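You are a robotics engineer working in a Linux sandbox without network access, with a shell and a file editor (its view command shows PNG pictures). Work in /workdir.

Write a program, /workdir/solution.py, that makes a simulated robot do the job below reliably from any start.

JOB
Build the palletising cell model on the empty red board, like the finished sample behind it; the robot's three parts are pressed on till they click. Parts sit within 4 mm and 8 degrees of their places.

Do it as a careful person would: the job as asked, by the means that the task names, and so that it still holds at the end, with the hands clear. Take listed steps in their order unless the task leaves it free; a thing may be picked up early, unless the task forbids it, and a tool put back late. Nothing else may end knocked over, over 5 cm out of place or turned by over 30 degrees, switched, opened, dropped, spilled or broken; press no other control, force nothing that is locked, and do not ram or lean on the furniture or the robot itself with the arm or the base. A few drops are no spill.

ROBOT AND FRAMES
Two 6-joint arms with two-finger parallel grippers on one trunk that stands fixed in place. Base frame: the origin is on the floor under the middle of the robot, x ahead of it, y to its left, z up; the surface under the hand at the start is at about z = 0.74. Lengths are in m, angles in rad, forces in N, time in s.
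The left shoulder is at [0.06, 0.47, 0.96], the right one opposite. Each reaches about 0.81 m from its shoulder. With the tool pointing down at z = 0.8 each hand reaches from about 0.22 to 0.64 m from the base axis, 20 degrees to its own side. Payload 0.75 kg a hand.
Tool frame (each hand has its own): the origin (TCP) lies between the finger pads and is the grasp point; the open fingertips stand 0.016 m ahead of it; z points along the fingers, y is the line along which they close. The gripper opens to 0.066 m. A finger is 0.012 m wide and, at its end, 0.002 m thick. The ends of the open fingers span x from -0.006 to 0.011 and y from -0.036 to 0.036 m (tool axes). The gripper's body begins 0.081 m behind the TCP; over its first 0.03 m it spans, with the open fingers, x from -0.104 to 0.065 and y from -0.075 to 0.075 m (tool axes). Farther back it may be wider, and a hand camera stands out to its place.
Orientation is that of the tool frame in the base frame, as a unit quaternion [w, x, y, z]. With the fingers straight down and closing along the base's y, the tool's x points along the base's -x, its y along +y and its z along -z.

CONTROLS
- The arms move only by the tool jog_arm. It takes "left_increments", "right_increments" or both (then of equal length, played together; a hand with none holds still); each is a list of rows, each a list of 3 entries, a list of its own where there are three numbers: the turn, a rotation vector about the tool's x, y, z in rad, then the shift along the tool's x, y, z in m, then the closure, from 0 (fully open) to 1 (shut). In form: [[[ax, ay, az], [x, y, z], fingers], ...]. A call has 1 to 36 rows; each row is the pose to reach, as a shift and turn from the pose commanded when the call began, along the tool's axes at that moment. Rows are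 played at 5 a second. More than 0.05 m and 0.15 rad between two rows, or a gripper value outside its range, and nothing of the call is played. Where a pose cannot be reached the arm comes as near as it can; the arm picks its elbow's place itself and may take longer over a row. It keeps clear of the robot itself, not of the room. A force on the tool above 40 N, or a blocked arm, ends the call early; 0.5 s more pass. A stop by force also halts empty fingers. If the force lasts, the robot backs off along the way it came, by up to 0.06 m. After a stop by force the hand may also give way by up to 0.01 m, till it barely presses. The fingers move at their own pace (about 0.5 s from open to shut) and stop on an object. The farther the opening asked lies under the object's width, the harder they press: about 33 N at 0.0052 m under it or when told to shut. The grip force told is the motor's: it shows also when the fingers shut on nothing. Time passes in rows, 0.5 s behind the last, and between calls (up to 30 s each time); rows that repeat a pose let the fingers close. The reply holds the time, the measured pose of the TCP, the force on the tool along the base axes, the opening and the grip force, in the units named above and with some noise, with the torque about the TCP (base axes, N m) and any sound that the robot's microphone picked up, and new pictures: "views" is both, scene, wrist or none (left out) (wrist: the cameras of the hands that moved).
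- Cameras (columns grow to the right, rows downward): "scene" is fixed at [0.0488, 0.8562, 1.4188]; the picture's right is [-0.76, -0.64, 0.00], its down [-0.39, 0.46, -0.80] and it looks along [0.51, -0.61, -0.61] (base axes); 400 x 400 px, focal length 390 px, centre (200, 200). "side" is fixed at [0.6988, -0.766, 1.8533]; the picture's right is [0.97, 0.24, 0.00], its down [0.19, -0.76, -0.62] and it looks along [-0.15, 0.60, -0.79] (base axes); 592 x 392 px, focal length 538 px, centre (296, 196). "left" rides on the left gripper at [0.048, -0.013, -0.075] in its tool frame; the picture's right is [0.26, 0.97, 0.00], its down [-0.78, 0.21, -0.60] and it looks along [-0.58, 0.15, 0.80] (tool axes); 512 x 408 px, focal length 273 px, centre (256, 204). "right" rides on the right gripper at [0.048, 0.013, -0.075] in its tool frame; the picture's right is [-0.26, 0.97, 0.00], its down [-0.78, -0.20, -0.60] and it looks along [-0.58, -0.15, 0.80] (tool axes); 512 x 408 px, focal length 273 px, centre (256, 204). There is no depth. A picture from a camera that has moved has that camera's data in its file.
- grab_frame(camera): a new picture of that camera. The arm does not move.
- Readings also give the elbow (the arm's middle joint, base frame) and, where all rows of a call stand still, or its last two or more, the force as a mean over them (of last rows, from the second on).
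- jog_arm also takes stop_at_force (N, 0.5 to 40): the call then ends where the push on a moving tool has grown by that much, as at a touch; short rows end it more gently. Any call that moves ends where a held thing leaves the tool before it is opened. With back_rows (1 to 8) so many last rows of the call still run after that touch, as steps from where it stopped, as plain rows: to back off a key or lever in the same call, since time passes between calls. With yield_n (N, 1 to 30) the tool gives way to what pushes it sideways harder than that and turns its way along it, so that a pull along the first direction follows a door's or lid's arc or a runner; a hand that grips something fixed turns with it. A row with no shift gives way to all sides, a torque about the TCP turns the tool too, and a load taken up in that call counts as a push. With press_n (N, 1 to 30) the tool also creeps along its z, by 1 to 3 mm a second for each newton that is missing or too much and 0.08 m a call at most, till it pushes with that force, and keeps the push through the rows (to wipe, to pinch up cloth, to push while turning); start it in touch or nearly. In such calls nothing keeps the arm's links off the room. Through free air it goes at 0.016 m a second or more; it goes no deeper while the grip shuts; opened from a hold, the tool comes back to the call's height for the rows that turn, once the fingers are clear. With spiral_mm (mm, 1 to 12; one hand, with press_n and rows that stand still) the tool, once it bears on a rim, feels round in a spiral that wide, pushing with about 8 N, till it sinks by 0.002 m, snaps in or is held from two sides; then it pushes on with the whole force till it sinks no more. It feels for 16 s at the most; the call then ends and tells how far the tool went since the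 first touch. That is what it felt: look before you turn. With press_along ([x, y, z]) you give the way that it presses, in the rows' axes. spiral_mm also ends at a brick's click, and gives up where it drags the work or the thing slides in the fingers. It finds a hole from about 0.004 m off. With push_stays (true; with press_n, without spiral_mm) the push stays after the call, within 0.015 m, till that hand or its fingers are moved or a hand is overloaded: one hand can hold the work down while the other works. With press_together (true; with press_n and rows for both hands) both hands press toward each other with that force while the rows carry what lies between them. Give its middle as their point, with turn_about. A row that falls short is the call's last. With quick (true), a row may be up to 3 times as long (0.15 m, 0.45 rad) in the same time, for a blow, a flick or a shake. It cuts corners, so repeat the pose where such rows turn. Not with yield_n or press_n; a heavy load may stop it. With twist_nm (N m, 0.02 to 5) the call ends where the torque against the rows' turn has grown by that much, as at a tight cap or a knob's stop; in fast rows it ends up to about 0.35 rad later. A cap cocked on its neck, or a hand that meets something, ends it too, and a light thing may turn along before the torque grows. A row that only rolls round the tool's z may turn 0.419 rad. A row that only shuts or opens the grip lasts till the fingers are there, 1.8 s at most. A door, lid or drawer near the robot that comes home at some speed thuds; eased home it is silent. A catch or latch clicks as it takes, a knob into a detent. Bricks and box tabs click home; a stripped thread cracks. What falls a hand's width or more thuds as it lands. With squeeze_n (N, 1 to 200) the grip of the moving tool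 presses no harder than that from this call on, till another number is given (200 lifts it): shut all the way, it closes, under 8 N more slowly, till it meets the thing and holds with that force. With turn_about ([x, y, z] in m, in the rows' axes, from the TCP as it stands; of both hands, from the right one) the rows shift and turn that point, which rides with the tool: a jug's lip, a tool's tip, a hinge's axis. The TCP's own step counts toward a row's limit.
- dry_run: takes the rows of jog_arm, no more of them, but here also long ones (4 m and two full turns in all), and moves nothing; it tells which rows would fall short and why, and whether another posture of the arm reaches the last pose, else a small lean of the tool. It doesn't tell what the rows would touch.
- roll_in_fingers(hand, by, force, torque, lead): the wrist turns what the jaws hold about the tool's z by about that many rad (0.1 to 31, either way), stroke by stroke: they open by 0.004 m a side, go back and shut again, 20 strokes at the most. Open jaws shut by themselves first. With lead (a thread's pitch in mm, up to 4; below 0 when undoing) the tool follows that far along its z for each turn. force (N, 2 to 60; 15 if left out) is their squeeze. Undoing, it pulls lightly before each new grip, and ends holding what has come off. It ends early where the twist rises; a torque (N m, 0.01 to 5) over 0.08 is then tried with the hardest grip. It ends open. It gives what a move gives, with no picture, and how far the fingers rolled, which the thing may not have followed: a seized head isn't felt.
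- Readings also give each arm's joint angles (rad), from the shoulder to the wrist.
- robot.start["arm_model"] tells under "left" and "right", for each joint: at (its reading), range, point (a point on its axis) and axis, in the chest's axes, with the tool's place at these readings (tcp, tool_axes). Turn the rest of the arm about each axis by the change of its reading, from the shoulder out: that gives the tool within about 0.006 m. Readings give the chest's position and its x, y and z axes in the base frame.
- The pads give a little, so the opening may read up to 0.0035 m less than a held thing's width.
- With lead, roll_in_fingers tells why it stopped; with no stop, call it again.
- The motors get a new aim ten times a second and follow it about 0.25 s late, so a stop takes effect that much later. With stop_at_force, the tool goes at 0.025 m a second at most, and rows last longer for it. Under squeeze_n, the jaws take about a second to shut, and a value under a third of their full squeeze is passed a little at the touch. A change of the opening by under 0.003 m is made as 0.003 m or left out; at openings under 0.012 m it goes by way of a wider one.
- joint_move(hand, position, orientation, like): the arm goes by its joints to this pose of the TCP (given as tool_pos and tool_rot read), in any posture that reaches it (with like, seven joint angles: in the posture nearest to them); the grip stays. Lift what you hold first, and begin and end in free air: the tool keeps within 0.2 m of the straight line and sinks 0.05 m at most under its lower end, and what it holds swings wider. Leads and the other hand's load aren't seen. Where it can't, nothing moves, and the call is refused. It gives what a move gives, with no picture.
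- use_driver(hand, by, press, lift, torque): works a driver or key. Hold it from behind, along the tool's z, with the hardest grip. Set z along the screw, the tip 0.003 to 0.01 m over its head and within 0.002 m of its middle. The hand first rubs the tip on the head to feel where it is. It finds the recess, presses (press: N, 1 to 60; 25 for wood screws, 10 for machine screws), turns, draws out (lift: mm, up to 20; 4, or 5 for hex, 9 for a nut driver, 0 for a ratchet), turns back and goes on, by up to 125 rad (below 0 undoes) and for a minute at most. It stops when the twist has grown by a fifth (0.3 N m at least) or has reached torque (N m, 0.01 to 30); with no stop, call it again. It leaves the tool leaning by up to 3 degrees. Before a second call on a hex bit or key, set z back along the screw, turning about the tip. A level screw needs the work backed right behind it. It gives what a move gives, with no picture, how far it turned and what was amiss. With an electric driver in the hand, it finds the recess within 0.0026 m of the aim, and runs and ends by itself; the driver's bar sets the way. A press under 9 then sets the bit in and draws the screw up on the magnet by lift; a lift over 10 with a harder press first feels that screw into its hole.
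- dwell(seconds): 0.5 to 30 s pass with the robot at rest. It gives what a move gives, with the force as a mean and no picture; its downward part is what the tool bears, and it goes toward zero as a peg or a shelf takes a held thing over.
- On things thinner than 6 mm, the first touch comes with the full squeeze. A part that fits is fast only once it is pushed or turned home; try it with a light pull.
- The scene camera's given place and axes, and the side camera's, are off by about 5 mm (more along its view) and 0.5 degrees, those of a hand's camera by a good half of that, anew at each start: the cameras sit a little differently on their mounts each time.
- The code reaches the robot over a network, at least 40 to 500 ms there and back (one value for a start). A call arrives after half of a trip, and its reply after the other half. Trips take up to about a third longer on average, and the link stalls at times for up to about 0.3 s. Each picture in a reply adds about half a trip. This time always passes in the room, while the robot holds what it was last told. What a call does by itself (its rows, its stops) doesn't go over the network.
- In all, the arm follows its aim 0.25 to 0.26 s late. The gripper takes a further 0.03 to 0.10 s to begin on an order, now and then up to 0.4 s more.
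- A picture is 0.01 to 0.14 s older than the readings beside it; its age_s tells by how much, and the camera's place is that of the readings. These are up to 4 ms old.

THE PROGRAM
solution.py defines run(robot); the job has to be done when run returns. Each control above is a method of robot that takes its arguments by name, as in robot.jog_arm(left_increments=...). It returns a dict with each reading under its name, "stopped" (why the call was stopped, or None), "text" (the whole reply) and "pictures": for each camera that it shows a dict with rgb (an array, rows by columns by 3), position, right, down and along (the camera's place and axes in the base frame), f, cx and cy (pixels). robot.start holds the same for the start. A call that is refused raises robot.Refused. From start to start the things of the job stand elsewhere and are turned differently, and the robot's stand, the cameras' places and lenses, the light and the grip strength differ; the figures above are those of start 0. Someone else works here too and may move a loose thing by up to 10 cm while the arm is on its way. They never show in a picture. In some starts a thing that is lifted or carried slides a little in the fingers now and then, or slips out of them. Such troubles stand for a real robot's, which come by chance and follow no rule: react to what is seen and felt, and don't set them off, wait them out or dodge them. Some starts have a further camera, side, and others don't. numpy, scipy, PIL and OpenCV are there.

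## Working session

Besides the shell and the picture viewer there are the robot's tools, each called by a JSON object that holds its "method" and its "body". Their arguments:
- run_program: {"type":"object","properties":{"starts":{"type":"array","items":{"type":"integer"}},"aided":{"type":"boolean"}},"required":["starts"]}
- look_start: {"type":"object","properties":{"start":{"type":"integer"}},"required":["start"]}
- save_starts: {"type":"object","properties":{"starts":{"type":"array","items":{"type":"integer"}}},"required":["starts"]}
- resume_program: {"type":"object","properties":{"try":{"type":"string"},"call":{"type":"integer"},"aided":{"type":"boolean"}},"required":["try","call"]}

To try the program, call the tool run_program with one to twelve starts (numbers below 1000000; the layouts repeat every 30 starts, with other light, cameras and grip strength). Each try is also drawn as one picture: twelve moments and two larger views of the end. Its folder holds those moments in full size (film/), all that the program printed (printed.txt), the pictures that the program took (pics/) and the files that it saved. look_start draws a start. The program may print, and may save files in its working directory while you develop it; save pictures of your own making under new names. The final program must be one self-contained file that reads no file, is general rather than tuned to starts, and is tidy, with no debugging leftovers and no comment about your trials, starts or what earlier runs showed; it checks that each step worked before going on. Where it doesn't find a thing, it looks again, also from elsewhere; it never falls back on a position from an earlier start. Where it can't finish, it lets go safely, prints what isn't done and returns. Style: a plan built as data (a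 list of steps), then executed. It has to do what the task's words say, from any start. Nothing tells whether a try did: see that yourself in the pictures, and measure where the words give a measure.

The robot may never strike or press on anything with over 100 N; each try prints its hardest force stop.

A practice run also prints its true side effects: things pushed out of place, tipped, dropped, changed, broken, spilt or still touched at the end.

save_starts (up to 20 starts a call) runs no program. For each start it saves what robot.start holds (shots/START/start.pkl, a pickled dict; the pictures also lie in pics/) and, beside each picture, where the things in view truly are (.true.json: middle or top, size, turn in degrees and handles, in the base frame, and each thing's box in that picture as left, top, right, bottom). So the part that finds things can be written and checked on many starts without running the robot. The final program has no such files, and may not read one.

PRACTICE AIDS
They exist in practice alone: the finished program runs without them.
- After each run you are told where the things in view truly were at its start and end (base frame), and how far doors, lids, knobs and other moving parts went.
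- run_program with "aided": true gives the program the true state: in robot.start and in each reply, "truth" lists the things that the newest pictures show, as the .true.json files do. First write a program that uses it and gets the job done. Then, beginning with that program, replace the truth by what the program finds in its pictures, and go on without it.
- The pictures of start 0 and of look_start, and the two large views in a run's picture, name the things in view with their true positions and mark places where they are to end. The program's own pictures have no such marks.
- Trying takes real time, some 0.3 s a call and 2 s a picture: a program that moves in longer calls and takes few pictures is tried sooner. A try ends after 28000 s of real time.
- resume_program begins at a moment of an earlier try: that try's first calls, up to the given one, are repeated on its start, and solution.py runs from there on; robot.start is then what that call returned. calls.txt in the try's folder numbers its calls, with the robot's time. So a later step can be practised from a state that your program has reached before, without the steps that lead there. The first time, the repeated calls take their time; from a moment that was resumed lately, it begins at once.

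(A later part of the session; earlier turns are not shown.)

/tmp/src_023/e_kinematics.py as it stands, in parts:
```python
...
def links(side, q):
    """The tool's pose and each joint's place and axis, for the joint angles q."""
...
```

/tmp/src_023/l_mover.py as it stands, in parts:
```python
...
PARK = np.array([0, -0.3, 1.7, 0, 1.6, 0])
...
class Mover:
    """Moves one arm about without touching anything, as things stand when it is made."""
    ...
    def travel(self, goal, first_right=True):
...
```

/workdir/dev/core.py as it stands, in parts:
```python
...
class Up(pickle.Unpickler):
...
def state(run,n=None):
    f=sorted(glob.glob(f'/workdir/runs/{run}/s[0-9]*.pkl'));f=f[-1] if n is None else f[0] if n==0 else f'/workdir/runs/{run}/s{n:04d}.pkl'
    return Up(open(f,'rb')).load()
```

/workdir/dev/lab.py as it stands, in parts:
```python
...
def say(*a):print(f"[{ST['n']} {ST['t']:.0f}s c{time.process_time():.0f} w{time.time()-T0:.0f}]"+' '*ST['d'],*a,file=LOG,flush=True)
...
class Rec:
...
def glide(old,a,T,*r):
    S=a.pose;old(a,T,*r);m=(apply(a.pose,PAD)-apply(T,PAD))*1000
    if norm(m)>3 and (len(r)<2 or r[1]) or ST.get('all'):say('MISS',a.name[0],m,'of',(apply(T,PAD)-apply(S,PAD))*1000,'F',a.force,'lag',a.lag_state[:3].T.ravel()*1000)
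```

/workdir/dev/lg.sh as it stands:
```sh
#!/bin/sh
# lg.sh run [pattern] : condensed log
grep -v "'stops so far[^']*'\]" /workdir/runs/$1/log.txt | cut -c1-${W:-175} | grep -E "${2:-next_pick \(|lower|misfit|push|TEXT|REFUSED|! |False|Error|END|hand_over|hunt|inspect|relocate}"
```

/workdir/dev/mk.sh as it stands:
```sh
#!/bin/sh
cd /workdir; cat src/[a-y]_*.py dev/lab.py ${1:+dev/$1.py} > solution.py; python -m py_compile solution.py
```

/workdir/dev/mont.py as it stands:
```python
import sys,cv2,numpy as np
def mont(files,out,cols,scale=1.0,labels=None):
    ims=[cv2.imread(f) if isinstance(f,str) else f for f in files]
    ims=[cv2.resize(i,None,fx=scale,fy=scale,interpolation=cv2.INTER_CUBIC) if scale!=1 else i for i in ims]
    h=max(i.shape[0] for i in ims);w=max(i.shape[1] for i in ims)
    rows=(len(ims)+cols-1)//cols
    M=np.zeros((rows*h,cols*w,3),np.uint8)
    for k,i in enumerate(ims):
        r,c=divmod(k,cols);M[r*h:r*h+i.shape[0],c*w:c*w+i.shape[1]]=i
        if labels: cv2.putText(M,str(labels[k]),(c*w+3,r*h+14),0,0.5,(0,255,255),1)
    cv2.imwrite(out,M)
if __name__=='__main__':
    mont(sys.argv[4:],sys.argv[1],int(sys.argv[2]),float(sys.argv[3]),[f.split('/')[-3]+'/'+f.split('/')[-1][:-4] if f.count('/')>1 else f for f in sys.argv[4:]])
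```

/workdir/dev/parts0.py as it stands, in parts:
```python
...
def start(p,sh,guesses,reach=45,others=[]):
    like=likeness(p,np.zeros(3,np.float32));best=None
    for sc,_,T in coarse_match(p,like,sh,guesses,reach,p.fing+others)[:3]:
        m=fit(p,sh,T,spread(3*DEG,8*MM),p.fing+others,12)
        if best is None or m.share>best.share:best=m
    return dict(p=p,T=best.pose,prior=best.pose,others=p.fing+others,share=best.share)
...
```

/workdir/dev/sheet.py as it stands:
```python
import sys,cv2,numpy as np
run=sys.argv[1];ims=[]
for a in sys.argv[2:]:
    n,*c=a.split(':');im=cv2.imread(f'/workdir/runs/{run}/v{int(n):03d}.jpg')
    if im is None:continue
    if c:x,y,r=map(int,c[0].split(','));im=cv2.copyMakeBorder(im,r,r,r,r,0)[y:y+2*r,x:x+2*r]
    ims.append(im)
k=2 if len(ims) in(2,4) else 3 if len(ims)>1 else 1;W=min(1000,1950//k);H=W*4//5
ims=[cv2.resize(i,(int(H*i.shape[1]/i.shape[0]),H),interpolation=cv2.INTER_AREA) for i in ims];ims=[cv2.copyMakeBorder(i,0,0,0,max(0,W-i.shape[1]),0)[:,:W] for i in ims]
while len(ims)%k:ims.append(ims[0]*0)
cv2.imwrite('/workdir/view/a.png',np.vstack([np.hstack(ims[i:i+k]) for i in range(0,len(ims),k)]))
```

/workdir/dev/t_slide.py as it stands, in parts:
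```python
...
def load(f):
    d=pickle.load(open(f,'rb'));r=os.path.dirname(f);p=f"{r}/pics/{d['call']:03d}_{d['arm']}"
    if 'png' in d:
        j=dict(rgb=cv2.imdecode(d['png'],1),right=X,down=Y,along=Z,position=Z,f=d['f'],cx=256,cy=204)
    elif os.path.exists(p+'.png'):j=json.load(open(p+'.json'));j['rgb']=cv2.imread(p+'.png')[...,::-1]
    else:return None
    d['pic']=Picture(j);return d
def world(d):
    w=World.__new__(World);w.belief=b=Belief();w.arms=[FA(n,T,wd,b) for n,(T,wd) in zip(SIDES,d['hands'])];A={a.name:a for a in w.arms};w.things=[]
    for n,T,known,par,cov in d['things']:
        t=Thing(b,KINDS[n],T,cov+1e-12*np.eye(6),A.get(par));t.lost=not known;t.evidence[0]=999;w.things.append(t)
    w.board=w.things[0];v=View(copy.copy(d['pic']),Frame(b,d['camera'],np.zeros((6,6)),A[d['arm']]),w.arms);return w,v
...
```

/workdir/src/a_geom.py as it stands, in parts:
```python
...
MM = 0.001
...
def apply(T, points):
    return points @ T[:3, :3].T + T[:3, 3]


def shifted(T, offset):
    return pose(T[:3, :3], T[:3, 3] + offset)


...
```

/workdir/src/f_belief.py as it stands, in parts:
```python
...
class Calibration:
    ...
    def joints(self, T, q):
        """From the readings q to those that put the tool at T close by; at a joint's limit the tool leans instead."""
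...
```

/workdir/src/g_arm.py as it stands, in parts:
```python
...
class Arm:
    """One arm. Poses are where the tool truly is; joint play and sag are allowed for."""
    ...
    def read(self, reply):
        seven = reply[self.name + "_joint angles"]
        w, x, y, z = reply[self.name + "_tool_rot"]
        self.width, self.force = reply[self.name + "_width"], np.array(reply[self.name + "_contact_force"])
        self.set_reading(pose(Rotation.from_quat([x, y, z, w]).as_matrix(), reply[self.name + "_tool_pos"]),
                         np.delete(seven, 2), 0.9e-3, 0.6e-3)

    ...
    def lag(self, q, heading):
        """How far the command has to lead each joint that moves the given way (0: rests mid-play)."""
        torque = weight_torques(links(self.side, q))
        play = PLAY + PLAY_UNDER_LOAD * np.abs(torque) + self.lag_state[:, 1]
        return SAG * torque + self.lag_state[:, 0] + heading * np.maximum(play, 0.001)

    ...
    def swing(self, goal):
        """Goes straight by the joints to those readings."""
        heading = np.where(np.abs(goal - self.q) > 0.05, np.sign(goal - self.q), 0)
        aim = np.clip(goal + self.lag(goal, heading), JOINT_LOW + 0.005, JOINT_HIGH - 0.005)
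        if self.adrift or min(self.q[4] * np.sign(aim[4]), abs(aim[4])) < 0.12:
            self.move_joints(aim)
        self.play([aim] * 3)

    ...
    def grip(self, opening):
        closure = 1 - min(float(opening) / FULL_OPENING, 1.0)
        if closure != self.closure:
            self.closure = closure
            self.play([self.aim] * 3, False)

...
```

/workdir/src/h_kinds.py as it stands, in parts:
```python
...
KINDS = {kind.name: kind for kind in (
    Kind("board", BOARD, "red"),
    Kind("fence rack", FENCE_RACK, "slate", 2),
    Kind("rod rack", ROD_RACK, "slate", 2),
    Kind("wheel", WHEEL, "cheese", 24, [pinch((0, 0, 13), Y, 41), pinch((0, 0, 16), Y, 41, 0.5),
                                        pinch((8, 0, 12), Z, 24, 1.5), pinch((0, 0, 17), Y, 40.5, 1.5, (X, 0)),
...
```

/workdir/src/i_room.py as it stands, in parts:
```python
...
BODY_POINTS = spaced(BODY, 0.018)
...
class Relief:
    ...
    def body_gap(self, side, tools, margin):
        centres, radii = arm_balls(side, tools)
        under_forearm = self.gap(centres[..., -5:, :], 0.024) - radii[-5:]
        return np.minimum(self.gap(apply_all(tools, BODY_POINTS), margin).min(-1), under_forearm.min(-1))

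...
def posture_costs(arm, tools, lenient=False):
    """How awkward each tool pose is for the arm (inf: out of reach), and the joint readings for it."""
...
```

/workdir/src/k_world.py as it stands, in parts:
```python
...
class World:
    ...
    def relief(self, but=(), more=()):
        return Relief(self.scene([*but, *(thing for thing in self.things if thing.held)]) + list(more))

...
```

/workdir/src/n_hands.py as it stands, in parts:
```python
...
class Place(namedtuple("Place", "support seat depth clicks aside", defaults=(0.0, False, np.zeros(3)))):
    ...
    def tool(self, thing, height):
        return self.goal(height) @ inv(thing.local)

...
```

{"method": "resume_program", "body": {"try": "026_start116", "call": 536}}

```text
start 116: the program ran to its end; ended at 1201 s after 83 calls; force stops 0; side effects: none; picture: runs/029_start116/film.png
truly, at the start (base frame, m): model board middle [0.449, 0.029, 0.755], turned -89.0 degrees; magazine post middle [0.541, 0.485, 0.798], turned -94.0 degrees; model fence middle [0.566, -0.222, 0.789], turned 7.0 degrees; magazine post middle [0.538, 0.437, 0.798], turned -94.0 degrees; model fence middle [0.572, -0.272, 0.789], turned 7.0 degrees; magazine post middle [0.534, 0.389, 0.798], turned -94.0 degrees; model fence middle [0.578, -0.322, 0.789], turned 7.0 degrees; model beacon middle [0.531, 0.341, 0.798], turned -94.0 degrees; model pallet middle [0.435, -0.236, 0.748], turned 60.0 degrees; model cabinet middle [0.608, -0.067, 0.783], turned 16.0 degrees; model wheel middle [0.271, 0.134, 0.752], turned -59.0 degrees; model wheel middle [0.703, 0.366, 0.752], turned -105.0 degrees; model wheel middle [0.368, 0.317, 0.752], turned -14.0 degrees; model wheel middle [0.307,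 0.402, 0.752], turned 85.0 degrees; model wheel middle [0.58, 0.261, 0.752], turned -178.0 degrees; robot base middle [0.617, -0.437, 0.763], turned -3.0 degrees
truly, at the end (base frame, m): model board middle [0.449, 0.028, 0.755], turned -89.0 degrees; magazine post middle [0.388, 0.166, 0.806], turned -166.0 degrees; model fence middle [0.566, -0.222, 0.789], turned 7.0 degrees; magazine post middle [0.429, 0.143, 0.806], turned -104.0 degrees; model fence middle [0.572, -0.272, 0.789], turned 7.0 degrees; magazine post middle [0.389, 0.119, 0.806], turned -120.0 degrees; model fence middle [0.578, -0.322, 0.789], turned 7.0 degrees; model beacon middle [0.542, -0.108, 0.806], turned -28.0 degrees; model pallet middle [0.415, -0.07, 0.764], turned 91.0 degrees; model cabinet middle [0.518, 0.158, 0.799], turned -89.0 degrees; model wheel middle [0.403, 0.144, 0.782], turned -85.0 degrees; model wheel middle [0.392, -0.071, 0.784], turned -114.0 degrees; model wheel middle [0.403, 0.143, 0.806], turned -65.0 degrees; model wheel middle [0.44, -0.069, 0.784], turned -158.0 degrees; model wheel middle [0.402, 0.142, 0.83], turned -131.0 degrees; robot base middle [0.414, 0.04, 0.78], turned -89.0 degrees
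placed 12
```

```bash
cd /workdir; W=200 sh dev/lg.sh 029_start116 "MISS|! |> pick|> put|lower|move_j" | cut -d']' -f2- | cut -c1-170 | head -50
```

```text
 > pick cabinet@[599.4 -69.3 782.9] right pad[ 0.  0. 72.] z[ 0.5  0.  -0.9] w32 c0.9
  MISS r [-0.5 -0.9  1.1] of [ -0.2  -1.1 -45.9] F [-0.4 -0.6 -1.7] lag [-0.1 -0.3 -0.7 -1.   1.7 -2.4]
  MISS r [-1.7 -0.9 -2. ] of [  4.9   2.3 -18.6] F [10.   7.7 -0.6] lag [-0.3  1.4 -5.5 -0.8  3.3  2.4]
  MISS r [1.7 0.9 6.2] of [1.7 0.9 2. ] F [2.1 2.4 0.9] lag [ 0.2  1.8 -2.9 -1.3  3.7 -0.3]
  MISS r [-0.8  1.1 -0.4] of [-1.7 -0.9 -6.2] F [-9.1 -7.8 -2.2] lag [-0.9  1.1 -1.4 -2.5  3.1  1.2]
  MISS r [-1.3 -0.8  0.5] of [ 0.8 -1.1  0.4] F [-8.9 -7.6 -1.4] lag [-0.8  5.9 -3.4 -2.7 -1.7 -0.8]
  MISS r [ 0.5 -0.9  1.6] of [ 1.3  0.8 -0.5] F [-11.6  -9.5  -1.3] lag [-0.8  6.2 -2.4 -2.7 -1.4 -1.9]
  MISS r [ 0.8 -0.6 -5.3] of [ 0.  0. 20.] F [-0.7 -0.5 -2. ] lag [-0.8  6.2 -2.4 -2.7 -1.4 -1.9]
  MISS r [ -1.4   0.  -11.3] of [ 0.  0. 30.] F [13.4 12.  -1.4] lag [-0.8  2.6 -4.2 -2.7  2.2 -0.1]
 > put cabinet@[598.6 -70.5 815.5]
  MISS r [ 1.7  0.2 -0.7] of [ 0.  0. 15.] F [10.9  9.5  0.2] lag [-0.8  0.2 -2.3 -2.7  4.5 -2. ]
  MISS r [ 1.2 -0.  -7.3] of [ -1.    0.7 -40.9] F [16.4 14.8  0. ] lag [-0.1 -4.3  1.6 -2.   0.   1.9]
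  MISS r [ 0.1 -0.5 -1.4] of [-1.2  0.   7.3] F [ 9.8 10.7 -1.1] lag [ 0.  -3.5 -0.4 -1.9 -0.8 -0.1]
  MISS r [ 1.3 -0.   3.9] of [-0.3  0.6 -1.7] F [-11.9 -11.4  -1.4] lag [ 0.  -2.5  0.7 -1.9  0.2  1. ]
  MISS r [-0.9 -0.5 -3.5] of [-1.3  0.  -3.9] F [-5.  -4.8 -2.7] lag [ 0.  -4.4  1.9 -1.9 -1.8  2.1]
  MISS r [ 0.3 -0.3 -2.3] of [0.9 0.5 3.5] F [ 1.3  2.2 -2.4] lag [ 0.  -5.5  1.9 -1.9 -0.7  2.2]
  MISS r [ 0.4  0.5 -1. ] of [-0.3  0.3  2.3] F [12.4 13.3 -1.5] lag [ 0.  -6.3  1.9 -1.9  0.1  2.2]
  MISS r [-0.3 -0.2 -0.1] of [-0.4 -0.5  1. ] F [ 5.9  5.3 -1.1] lag [ 0.2 -5.5  0.7 -1.7 -0.7  1. ]
  MISS r [1.  0.9 5.7] of [ 0.3  0.2 -3.4] F [-2.5 -1.3 -0.3] lag [ 0.2 -4.8  4.5 -1.7 -0.  -2.8]
  MISS r [-0.7 -0.7 -1. ] of [-1.  -0.9 -5.7] F [ 4.7  3.6 -2.6] lag [ 0.3 -4.3  3.5 -1.6  0.4 -3.9]
  MISS r [-0.4 -0.3  2.5] of [0.7 0.7 1. ] F [-11.  -12.2  -1.6] lag [ 0.3 -3.8  4.5 -1.6  0.9 -4.9]
  MISS r [-0.5 -0.3  0.7] of [ 0.4  0.3 -2.5] F [-11.  -11.1  -1.6] lag [ 0.3 -3.9  5.1 -1.6  0.8 -4.3]
  MISS r [0.4 0.6 2.2] of [ 0.5  0.3 -0.7] F [-10.  -10.4  -1.6] lag [ 0.3 -3.9  6.3 -1.6  0.8 -3.1]
  lower cabinet sunk -3.2/0 doubt 1.91 from [-0.2 -0.   4.4] to [0.5 0.7 3.2] turn [ 0.1 -0.1  0.2] tilt 29
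  MISS r [-0.8 -1.3 -0.6] of [-0.  -5.5 21.3] F [ 0.2  1.3 -1.5] lag [ 0.3 -3.9  6.3 -1.6  0.8 -3.1]
  MISS r [-1.  -1.2  3.3] of [-0.  0. 30.] F [10.1 10.1  1.7] lag [ 0.3 -0.3  3.7 -1.6 -2.9 -0.5]
 > pick cabinet@[465.2  45.2 802.4] left pad[ 0.  0. 72.] z[-0.2  0.  -1. ] w32 c0.1
  MISS l [-0.9  0.3 -1.9] of [ 2.5 -1.6  0. ] F [-7.5  7.5 -3.4] lag [  0.2 -31.   31.8   1.4   3.1  -4.6]
  MISS l [ 0.9  1.6 -1.2] of [  0.9  -0.3 -44.2] F [ 6.2 -6.3  0.1] lag [  0.2 -29.3  27.6   1.4   4.8  -8.8]
  MISS l [-1.2  0.6 -0.8] of [ -1.   -3.  -16.7] F [-6.7  6.9 -2.1] lag [  0.1 -28.6  25.7   1.3   5.5 -10.7]
  MISS l [ 0.3  1.  -1.3] of [ 1.2 -0.6  0.8] F [ 2.5 -2.9 -2.4] lag [  0.1 -28.3  23.6   1.3   5.8  -8.6]
  MISS l [-0.3 -0.3 -2.6] of [-0.3 -1.   1.3] F [ 12.5 -11.7  -0.5] lag [  0.1 -29.3  24.    1.3   4.8  -8.9]
  MISS l [ 0.  -0.9  4.4] of [0.3 0.3 2.6] F [-8.4  7.4 -2.1] lag [  0.1 -25.3  23.5   1.3   0.8  -9.4]
  MISS l [ 0.4 -0.1 -0.9] of [-0.   0.9 -4.4] F [ 8.2 -8.1 -0.1] lag [  0.1 -25.4  23.    1.3   0.7  -9. ]
  MISS l [ 0.6  0.8 -4.1] of [ 0.  0. 20.] F [-4.3  3.6 -3.2] lag [  0.1 -25.4  23.    1.3   0.7  -9. ]
  MISS l [ 0.7  0.5 -1.6] of [ 0.  0. 45.] F [-8.3  8.5 -4.5] lag [  0.1 -27.4  24.5   1.3   2.8 -10.4]
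 > put cabinet@[465.5  46.  859. ]
  MISS l [1.1 0.1 0.6] of [ -2.2  -0.7 -23.3] F [-10.5   7.8  -4.1] lag [  0.4 -26.8  24.1   1.6   2.1 -10.8]
  MISS l [ 0.3 -0.6  0.2] of [-1.9  0.1 -5.1] F [ 7.7 -7.   0.2] lag [ -0.1 -27.8  25.2   1.2   1.1  -9.7]
  MISS l [ 3.2 -1.5  6.2] of [-0.3  0.6 -9.2] F [-3.1  2.3 -0.2] lag [ -0.1 -27.8  25.2   1.2   1.1  -9.7]
  MISS l [ 0.4 -0.4  2.2] of [-3.2  1.5 -6.2] F [11.8 -9.1  0. ] lag [ -0.1 -27.8  25.2   1.2   1.1  -9.7]
  MISS l [ 0.7 -0.5  2.4] of [-0.4  0.4 -5.5] F [-9.8  8.8 -3.4] lag [ -0.1 -27.8  25.2   1.2   1.1  -9.7]
  MISS l [ 0.4 -0.2  3.4] of [-0.7  0.5 -4.6] F [-3.5  3.  -0.3] lag [ -0.1 -27.8  25.2   1.2   1.1  -9.7]
  MISS l [0.1 0.  1.3] of [-0.4  0.2 -3.4] F [-9.1  7.5 -3.1] lag [ -0.1 -27.8  25.2   1.2   1.1  -9.7]
  lower cabinet sunk 8.7/10 doubt 0.45 from [ 0.4 -0.5 14.7] to [0.1 0.  1.3] turn [ 0.1 -0.1 -0.3] tilt 10
  MISS l [-0.7 -0.2 -4.4] of [ 0.  -1.9 21.9] F [ 16.6 -12.9   0.6] lag [ -0.1 -27.8  25.2   1.2   1.1  -9.7]
  MISS l [ 0.2  0.2 -0.3] of [-0. -0. 45.] F [10.1 -7.5  0.9] lag [ -0.1 -27.9  24.9   1.2   1.2  -9.3]
```

```bash
cd /workdir; export OMP_NUM_THREADS=1; cat > /tmp/t2.py <<'E'
exec(open('/workdir/dev/core.py').read())
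np.set_printoptions(precision=0)
for r in sorted(glob.glob('/workdir/runs/026*')):
    r=r.split('/')[-1];fs=sorted(glob.glob(f'/workdir/runs/{r}/s[0-9]*.pkl'))
    for f in fs if '116' in r else fs[-1:]:
        b=Up(open(f,'rb')).load();print(r[4:],f[-8:-4],*[f'{a.name[0]} {a.lag_state[:,0]*1000} {a.lag_state[:3,1]*1000}' for a in b.world.arms])
E
python /tmp/t2.py; grep -n "now the measured" runs/01[0-9]*/printed.txt | head -3 | cut -c1-300
```

```text
start103 0875 l [-1. -4. -9.  0.  3. -2.] [1. 1. 4.] r [ 1. -0. -1. -1. -2.  0.] [-1.  2.  8.]
start110 1129 l [ 0. -0. -0.  1. -2.  1.] [-1. -0.  4.] r [-1. -9.  2.  3. -4. -0.] [-0. -2. -2.]
start112 1027 l [-1. -9.  5. -4. -4.  2.] [-0.  1.  2.] r [ 1. -4.  4. -3. -4. -4.] [ 2.  4. -5.]
start115 0798 l [-2. -6. -5.  1.  1. -1.] [-0.  3. -2.] r [ 0. -5. -2.  0.  2.  1.] [-0. -0. -9.]
start116 0024 l [0. 0. 0. 0. 0. 0.] [0. 0. 0.] r [0. 0. 0. 0. 0. 0.] [0. 0. 0.]
start116 0280 l [-2. -6. -1.  3. -1. -4.] [-1. -1.  3.] r [ 1. -2. -0. -1. -2. -1.] [-1.  1. -1.]
start116 0536 l [  0. -29.  31.   1. -15.  -4.] [ 1.  5. -4.] r [ 0. -2.  1. -1.  1. -0.] [-1. -0. -0.]
start116 0550 l [  0. -29.  31.   1. -15.  -4.] [ 1.  5. -4.] r [-1.  0. -5. -0.  2. -0.] [-1.  2. -3.]
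start116 0610 l [  2. -25.  22.  -3.  -9.   3.] [  2.   1. -10.] r [ 1. -1. -5. -3.  4.  1.] [-0.  2. -7.]
start116 0942 l [  3. -22.  20.  -4.  -9.   3.] [-5.  5.  2.] r [ 1. -4.  0. -2. -3.  0.] [-0. -3.  6.]
start118 0826 l [ -2.   0. -14.   1.  12.   1.] [-0. -1.  6.] r [-1. -2.  1.  1. -1. -2.] [-1.  3.  3.]
start90 0906 l [ 4. -6.  3. -4. -0.  2.] [-1.  1.  4.] r [-1. -7. -0.  1. -3. -1.] [ 0.  2. -3.]
start92 0770 l [-2. -5. -6.  2.  3. -0.] [ -0.   1. -10.] r [ 2. -3.  2. -2. -1.  3.] [-0. -1.  0.]
start94 0873 l [-0. -4.  2. -2. -1. -2.] [ 1.  0. -0.] r [ 0. -2. -2.  1.  1.  0.] [-2.  3.  4.]
start97 1042 l [-1. -9. -6. -0.  2.  3.] [1. 1. 2.] r [-1. -4.  3.  2. -4. -2.] [-1.  5. -2.]
start98 1040 l [ -1.  -1. -10.   1.   7.   3.] [-1.  4. -1.] r [-2. -1.  0. -0.  1. -1.] [1. 2. 3.]
```

```bash
cd /workdir; cat > dev/exp10.py <<'E'
class Up(pickle.Unpickler):
    def persistent_load(s,p):return globals()[p[1]] if p[0]=='g' else KINDS[p[1]] if p[0]=='k' else None
def run(robot):
    b=Up(open('/workdir/runs/026_start116/s0280.pkl','rb')).load();rec=Rec(robot);ST.update(n=280,surveyed=1,v=500)
    for a in b.world.arms:a.robot=rec
    l,r=b.world.arms
    say('left before',links(l.side,l.q).tool[:3,3]*1000,'aim',links(l.side,l.aim).tool[:3,3]*1000,'now',np.array(robot.start['left_tool_pos'])*1000)
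    x=rec.dwell(seconds=1);say(np.array(x['left_tool_pos'])*1000)
    r.grip(.05)
    Mover(b.world,r).travel(PARK)
    r.swing(np.array([0.7,0.75,0.79,-0.29,0.88,-2.6]))
    T=r.pose;rng=np.random.default_rng(0);out=[]
    old=Arm.learn_lag
    def ll(a,lead,h):out.append((lead.copy(),h.copy(),a.lag(a.q,h)));old(a,lead,h)
    Arm.learn_lag=ll
    P=Arm.play
    for k in range(24):
        G=shifted(T,rng.normal(size=3)*[1,1,4]*MM if k%4 else Z*rng.choice([-.02,.02]));q0=r.q;qg=r.calibration.joints(G,r.q);r.glide(G)
        say('dq',((qg-q0)*1000)[[1,2,4]],'err',((r.q-qg)*1000)[[1,2,4]],'h',out[-1][1][[1,2,4]],'lead-lag',((out[-1][0]-out[-1][2])*1000)[[1,2,4]],'miss',(r.pose-G)[:3,3]*1000)
E
sh dev/mk.sh exp10
```

```text
(no output)
```

{"method": "resume_program", "body": {"try": "026_start116", "call": 280}}

```text
start 116: the program ran to its end; ended at 570 s after 32 calls; force stops 0; side effects: none; picture: runs/030_start116/film.png
truly, at the start (base frame, m): model board middle [0.449, 0.029, 0.755], turned -89.0 degrees; magazine post middle [0.541, 0.485, 0.798], turned -94.0 degrees; model fence middle [0.566, -0.222, 0.789], turned 7.0 degrees; magazine post middle [0.538, 0.437, 0.798], turned -94.0 degrees; model fence middle [0.572, -0.272, 0.789], turned 7.0 degrees; magazine post middle [0.534, 0.389, 0.798], turned -94.0 degrees; model fence middle [0.578, -0.322, 0.789], turned 7.0 degrees; model beacon middle [0.531, 0.341, 0.798], turned -94.0 degrees; model pallet middle [0.435, -0.236, 0.748], turned 60.0 degrees; model cabinet middle [0.608, -0.067, 0.783], turned 16.0 degrees; model wheel middle [0.271, 0.134, 0.752], turned -59.0 degrees; model wheel middle [0.703, 0.366, 0.752], turned -105.0 degrees; model wheel middle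 [0.368, 0.317, 0.752], turned -14.0 degrees; model wheel middle [0.307, 0.402, 0.752], turned 85.0 degrees; model wheel middle [0.58, 0.261, 0.752], turned -178.0 degrees; robot base middle [0.617, -0.437, 0.763], turned -3.0 degrees
truly, at the end (base frame, m): model board middle [0.449, 0.029, 0.755], turned -89.0 degrees; magazine post middle [0.388, 0.167, 0.806], turned -166.0 degrees; model fence middle [0.566, -0.222, 0.789], turned 7.0 degrees; magazine post middle [0.429, 0.143, 0.806], turned -104.0 degrees; model fence middle [0.572, -0.272, 0.789], turned 7.0 degrees; magazine post middle [0.389, 0.119, 0.806], turned -120.0 degrees; model fence middle [0.578, -0.322, 0.789], turned 7.0 degrees; model beacon middle [0.531, 0.341, 0.798], turned -94.0 degrees; model pallet middle [0.435, -0.21, 0.748], turned 30.0 degrees; model cabinet middle [0.608, -0.067, 0.783], turned 16.0 degrees; model wheel middle [0.404, 0.144, 0.782], turned -85.0 degrees; model wheel middle [0.703, 0.366, 0.752], turned -105.0 degrees; model wheel middle [0.403, 0.143, 0.806], turned -65.0 degrees; model wheel middle [0.307, 0.402, 0.752], turned 85.0 degrees; model wheel middle [0.402, 0.143, 0.83], turned -131.0 degrees; robot base middle [0.617, -0.437, 0.763], turned -3.0 degrees
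```

```bash
cd /workdir; cut -d']' -f2- runs/030_start116/log.txt | grep -v MISS | cut -c1-150
```

```text
 left before [ 353.8  467.6 1115.7] aim [ 346.5  470.3 1124.4] now [ 351.5  468.7 1116.9]
 [ 351.5  468.6 1116.7]
 > move_joints
 dq [  9.8 -84.8  72. ] err [ 3.6 -5.  -3.3] h [ 1. -1.  1.] lead-lag [-3.6  5.   3.4] miss [0.9 1.  0.1]
 dq [-11.5  84.9 -65.5] err [-2.   3.3 -3.8] h [-1.  1. -1.] lead-lag [ 2.  -3.3  3.8] miss [ 0.5 -0.6  0.5]
 dq [  0.5 -16.6  18. ] err [-0.7  5.7 -0.5] h [ 0. -1.  1.] lead-lag [ 0.7 -5.7  0.5] miss [-1.1  0.5 -1.7]
 dq [  1.1  27.8 -32.9] err [-1.1  2.1 -2.1] h [ 1.  1. -1.] lead-lag [ 1.1 -2.1  2.1] miss [-1.9  2.6  0.1]
 dq [  10.1 -102.3   90.3] err [-4.7 -8.1  8.9] h [ 1. -1.  1.] lead-lag [ 4.7  8.1 -8.9] miss [ 0.4 -1.9  5.4]
 dq [  -8.9  131.  -113.4] err [-2.7 -2.9 -2.8] h [-1.  1. -1.] lead-lag [2.7 2.9 2.9] miss [0.8 0.1 3.3]
 dq [  0.3 -14.1  20.6] err [-1.1  8.6 -6.7] h [ 0. -1.  1.] lead-lag [ 1.1 -8.6  6.7] miss [-0.2 -0.1 -2.1]
 dq [  3.9 -29.1  24.1] err [  1.5 -12.6   5.2] h [ 1. -1.  1.] lead-lag [-1.5 12.6 -5.2] miss [1.1 0.1 3.9]
 dq [  1.2  79.9 -72.1] err [ 4.6 -9.6  6.1] h [ 1.  1. -1.] lead-lag [-4.6  9.6 -6.1] miss [0.4 0.6 0.2]
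 dq [  0.  -56.6  53.3] err [-0.4 11.2 -6.7] h [ 0. -1.  1.] lead-lag [  0.4 -11.2   6.7] miss [-0.7  0.1 -3.7]
 dq [  1.6 -23.5  17. ] err [-1.9  9.4 -6.2] h [ 1. -1.  1.] lead-lag [ 1.9 -9.4  6.2] miss [-0.1 -0.4 -1.8]
 dq [-10.4  20.5 -11. ] err [ 1.3 10.4 -7. ] h [-1.  1. -1.] lead-lag [ -1.3 -10.4   6.9] miss [ 0.4 -1.1 -4.4]
 dq [  5.2  38.2 -45.6] err [-3.8  1.7  5.8] h [ 1.  1. -1.] lead-lag [ 3.8 -1.7 -5.8] miss [-1.3 -0.3  1.1]
 dq [  1.5 -61.4  52.8] err [-2.   0.6  3.1] h [ 1. -1.  1.] lead-lag [ 2.  -0.6 -3.1] miss [-0.9  0.2  0.7]
 dq [  6.5 -14.4   6.6] err [  3.9 -14.9   6.3] h [ 1. -1.  1.] lead-lag [-3.9 14.9 -6.2] miss [1.  0.5 2.7]
 dq [ -6.3  23.9 -13.2] err [ 3.2  7.  -8.1] h [-1.  1. -1.] lead-lag [-3.2 -7.   8.1] miss [ 0.4  0.2 -3.9]
 dq [ -2.9  57.4 -53.3] err [-0.8 -7.9  2.8] h [-1.  1. -1.] lead-lag [ 0.8  7.9 -2.8] miss [0.5 0.5 3.4]
 dq [  5.5 -87.7  83. ] err [  0.5 -19.5   9.4] h [ 1. -1.  1.] lead-lag [-0.5 19.5 -9.4] miss [ 2.1 -1.3  6.6]
 dq [  5.   26.2 -20.2] err [  4.4 -10.    4.3] h [ 1.  1. -1.] lead-lag [-4.4 10.  -4.3] miss [0.7 0.5 1.1]
 dq [-7.2 -7.5 16. ] err [  6.7 -15.8   6.5] h [-1. -1.  1.] lead-lag [-6.6 15.8 -6.5] miss [0.1 2.  1.2]
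 dq [ -3.7 -30.3  34.3] err [ 2.8 -0.6 -6.5] h [-1. -1.  1.] lead-lag [-2.8  0.6  6.5] miss [-0.2  2.4 -0.9]
 dq [  1.4  55.  -49.8] err [ 0.6 -1.2  0.9] h [ 1.  1. -1.] lead-lag [-0.6  1.2 -0.9] miss [ 0.2 -0.2 -0.1]
 dq [-19.6  31.9 -11.7] err [-8.7  6.8 -4.6] h [-1.  1. -1.] lead-lag [ 8.6 -6.8  4.6] miss [ 0.3 -1.5  3.6]
 dq [ 9.6 -5.5  2.6] err [2.6 2.7 0.3] h [ 1. -1.  1.] lead-lag [-2.6 -2.7 -0.3] miss [-0.2 -0.3 -3. ]
```

```bash
cd /workdir; export OMP_NUM_THREADS=1; grep "out of reach" runs/026_start97/log.txt | cut -c1-330 | head -4; ls runs/026_start97/s*.pkl | tr '\n' ' '; cat > /tmp/t2.py <<'E'
exec(open('/workdir/dev/core.py').read())
np.set_printoptions(precision=2)
b=state('026_start97');w=b.world;a=w.arms[1]
for T in a.mishaps:
    P=apply(T,BODY_POINTS);q=posture_costs(a,T,True)[1];N=links(a.side,q).tool;PN=apply(N,BODY_POINTS)
    print(T[:3,3]*1000,'x',T[:3,0],'z',T[:3,2],'q',q,'\n  minx',P[P[:,0].argmin()]*1000,'nominal',PN[PN[:,0].argmin()]*1000,'gap',w.relief().body_gap(a.side,T[None],0.009))
E
python /tmp/t2.py;  W=160 sh dev/lg.sh 026_start97 "forearm" | tail -22 | grep -E "pick|take|hand_over"
```

```text
[925 2161s c181 w1990]  TEXT jog_arm ["right hand out of reach, approached as far as the arm can: row 5 (row 5: the arm would meet the robot's body; short by 0.009 m and 0.017 rad)"]
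[935 2181s c183 w2002]  TEXT jog_arm ["right hand out of reach, approached as far as the arm can: row 4 (row 4: the arm would meet the robot's body; short by 0.003 m and 0.0 rad)"]
[946 2200s c184 w2011]  TEXT jog_arm ["right hand out of reach, approached as far as the arm can: row 1 (row 1: the arm would meet the robot's body; short by 0.004 m and 0.0 rad)"]
[947 2201s c184 w2012]  TEXT jog_arm ["right hand out of reach, approached as far as the arm can: row 1 (row 1: the arm would meet the robot's body; short by 0.01 m and 0.0 rad)"]
runs/026_start97/s0024.pkl runs/026_start97/s0162.pkl runs/026_start97/s0176.pkl runs/026_start97/s0616.pkl runs/026_start97/s0638.pkl runs/026_start97/s0926.pkl runs/026_start97/s0935.pkl runs/026_start97/s0947.pkl runs/026_start97/s1042.pkl [280.71 -35.37 761.04] x [-0.09  1.    0.03] z [ 0.18  0.04 -0.98] q [ 1.21  0.7   1.57 -0.29  0.79  2.88] 
  minx [182.19 -22.06 865.16] nominal [165.96 -13.18 862.82] gap [0.03]
[282.25 -51.3  760.62] x [ 0.09 -1.   -0.03] z [ 0.18  0.04 -0.98] q [ 1.19  0.67  1.64 -0.3   0.76 -0.26] 
  minx [183.92 -34.82 861.87] nominal [168.69 -25.63 859.76] gap [0.07]
[282.97 -56.92 760.45] x [-0.09  1.    0.03] z [ 0.18  0.04 -0.98] q [ 1.19  0.66  1.67 -0.3   0.74  2.88] 
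  minx [184.43 -43.57 864.54] nominal [168.93 -34.44 862.51] gap [0.07]
[936 2184s c184 w2003] > pick forearm@[296.7 -32.7 756.4] right pad[70.   0.  40.8] z[-0. -1.  0.] w14 c2.0
[948 2203s c185 w2014] < next_pick ('forearm', 'forearm@[296.5 -32.9 756.4]', np.float64(5.5), 'Pass')
[948 2203s c185 w2014] > pick forearm@[296.5 -32.9 756.4] right pad[95.   0.  41.5] z[-0. -1.  0.] w13 c2.1
[963 2230s c187 w2034] > hand_over forearm@[298.5 -32.1 804.4] pass at [360.  80. 900.] to left pad[ 0.   0.  30.3] z[ 0.5  0.  -0.9] w29 c0.0
```

```bash
cd /workdir; for r in 94 112; do W=140 sh dev/lg.sh 026_start$r "." | sed -n "/next_pick ('pallet',/,/next_pick ('pallet wheel/p" | grep -E "pallet|take" | cut -d']' -f2- | head -34; done; python dev/sheet.py 026_start94 72 73 74 76 77 81
```

```text
 < next_pick ('pallet', 'pallet@[ 474.4 -151.8  747.7]', np.float64(1.8), 'Put')
 > pick pallet@[ 474.4 -151.8  747.7] right pad[ 0. 38. 15.] z[-0.  -0.3 -0.9] w56 c1.2
  v62 r pallet True 0.99 n150 [ 0.1  0.1  0.2  0.7  1.5 -1.1] 
  v63 r pallet True 0.97 n169 [-0.   0.  -0.  -0.3 -0.  -0.4] 
  take width 55.1 pad off [-0.   0.3  0.1] tilt 20
  v64 r pallet True 1.00 n152 [-0.1  0.2 -0.  -0.3  0.1 -0. ] 
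 > put pallet@[ 473.9 -152.5  779.8]
  v65 r pallet True 0.99 n152 [-0.2 -0.2  0.  -0.  -0.1 -0. ] 
  v66 r pallet True 0.98 n153 [-0.1 -0.1  0.  -0.  -0.  -0. ] 
  v67 l pallet True 0.77 n124 [ 0.6 -0.3  0.   1.4 -0.1  4.3] 
  v68 l pallet True 0.75 n117 [-0.   0.4  0.1  0.7  1.1  1.7] 
  lower pallet sunk 0.6/5 doubt 0.67 from [-0.4 -0.1 10.1] to [1.3 1.8 4.4] turn [-0.1 -0.   0.2] tilt 21
  v69 r pallet True 0.91/0.97 n152 [-0.1 -0.  -0.  -0.  -0.1 -0.3] 
  v70 l pallet True 0.78 n115 [ 0.3 -0.1  0.1 -1.8  2.3  1.5] 
  lower pallet sunk -0.4/5 doubt 0.51 from [-0.1  0.3  9.7] to [-0.4  3.6  5.4] turn [-0.  -0.1  0.1] tilt 21
  v71 r pallet True 0.92/0.92 n151 [-0.3 -0.1  0.   0.1  0.1  0.4] 
  v72 l pallet False 0.39/0.59 n165 [0. 0. 0. 0. 0. 0.] 
  v73 l pallet True 0.70/0.79 n145 [-3.3  0.6  0.3  5.1  7.5 -0.2] 
  v74 l pallet False 0.41/0.82 n77 [0. 0. 0. 0. 0. 0.] 
  v75 l pallet False 0.49/0.53 n85 [0. 0. 0. 0. 0. 0.] 
  v76 r pallet True 0.84 n132 [ 1.2 -0.2  0.3  1.1  1.8  2.5] 
  lower pallet sunk -7.1/5 doubt 1.17 from [ 0.6  0.6 11.7] to [ 3.2  2.9 12.1] turn [ 0.  -0.1  0. ] tilt 23
  v77 r pallet True 0.69/0.99 n150 [ -0.1  -0.2  -0.3  -3.3 -10.2  -3.3] 
  v78 l pallet True 0.84 n137 [ 0.5  0.   0.1 -2.5 -1.7 -2.3] 
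  v79 l pallet True 0.73 n145 [-0.9  0.2 -0.1  0.7 -1.7 -3.4] 
  v80 r pallet True 0.99 n149 [-0.1 -0.1  0.  -0.   0.   0.1] 
  lower pallet sunk 4.2/5 doubt 0.77 from [-0.6  0.1 10.5] to [ 0.1 -0.9  0.8] turn [-0.1 -0.1  0. ] tilt 23
  > ease pallet@[550.   24.2 764.5]
  v81 l pallet True 0.91/0.95 n126 [ 0.4 -0.4  0.  -1.4  4.6  5.1] 
  v82 r pallet True 0.85 n172 [-0.2  0.9  0.   1.2 -3.  -4. ] 
  holds pallet False [ 0.3  0.4  0.1 -0.8  3.4  4.2]
  take width 55.1 pad off [0.1 0.2 0.4] tilt 23
  v83 r pallet True 0.93/0.94 n150 [-0.6  0.6  0.2 -0.5 -0.2 -1.6] 
  v84 l pallet True 0.63/0.65 n119 [-1.2 -0.3 -0.1  1.7  0.  -2.8] 
 < next_pick ('pallet', 'pallet@[ 350.6 -214.7  747.9]', np.float64(2.6), 'Put')
 > pick pallet@[ 350.6 -214.7  747.9] right pad[ 0.  0. 12.] z[ 0.  0. -1.] w56 c0.0
  v74 r pallet True 1.00 n197 [ 0.  -0.  -0.1 -0.4  0.3 -0.1] 
  v75 r pallet True 1.00 n227 [-0.   0.  -0.1  0.1  0.3 -0.1] 
  take width 55.5 pad off [ 0.6 -0.7 -0.5] tilt 0
  v76 r pallet True 1.00 n216 [-0.   0.2 -0.   0.5  0.3 -0.1] 
 > put pallet@[ 349.3 -212.3  781.2]
  v77 r pallet True 0.98 n220 [-0.6 -0.2 -0.1 -0.2  0.1  0.4] 
  v78 r pallet True 0.42/1.00 n223 [ 0.  -0.  -0.1  0.1 -0.2 -6.1] 
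  lower pallet sunk -2.3/0 doubt 2.19 from [-0.1 -0.1  3.9] to [-0.1  0.3  2.3] turn [-0.2  0.   0. ] tilt 1
  > ease pallet@[374.9   0.3 767.1]
 < next_pick ('pallet', 'pallet@[375.    0.3 767.5]', np.float64(0.6), 'Put')
 > pick pallet@[375.    0.3 767.5] left pad[ 0.  0. 12.] z[ 0.  0. -1.] w56 c0.2
  v79 l pallet True 1.00/1.00 n176 [ 0.1 -0.2  0.4 -0.7 -0.1 -3.9] 
  v80 l pallet True 1.00 n221 [ 0.   0.  -0.  -0.  -0.   0.1] 
  take width 55.3 pad off [ 0.  -0.3  1.3] tilt 0
  v81 l pallet True 0.82 n223 [ 0.2 -0.1  0.   0.   0.7  0.2] 
 > put pallet@[371.1   4.4 802.9]
  v82 l pallet True 0.99 n224 [0.1 0.1 0.  0.1 0.  0. ] 
  v83 l pallet True 0.96 n222 [ 0. -0.  0. -0.  0.  0.] 
  v84 r pallet True 0.72 n111 [-0.   0.1 -0.1  0.2  0.5  0.1] 
  v85 r pallet True 0.90 n88 [ 0.1  0.1 -0.   0.2 -0.5  0.8] 
  lower pallet sunk 4.2/5 doubt 0.60 from [0.1 0.2 9.9] to [1.1 0.2 0.8] turn [0.1 0.  0.1] tilt 0
  > ease pallet@[451.4 139.2 764.8]
  v86 r pallet True 0.71/0.86 n54 [-0.1  0.2  0.1 -9.1 -0.1  3. ] 
  v87 l pallet True 0.87 n207 [-0.2 -0.1 -0.2  6.8 -0.6 -1.8] 
  holds pallet False [-0.1 -0.6 -0.2 -3.7  0.1  1.2]
  take width 55.3 pad off [ 0.  -0.2  1.1] tilt 0
  v88 l pallet True 0.85/0.97 n200 [ 0.   0.7  0.1  2.4  0.  -1.2] 
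  v89 r pallet True 0.78 n87 [-0.8  0.1  0.1  0.4  0.7  0.4] 
  lower pallet sunk 1.1/5 doubt 0.56 from [-0.3  0.2 10.3] to [ 0.9 -0.1  3.9] turn [0.  0.1 0.2] tilt 1
  v90 l pallet True 0.96 n230 [ 0.2 -0.2 -0.   0.1  0.  -0.1] 
  v91 r pallet True 0.68/0.68 n114 [-0.  -0.2 -0.1  0.6  0.2 -0.6] 
  v92 r pallet True 0.57/0.58 n115 [-0.2 -0.1 -0.  -0.1  0.2  0.3] 
```

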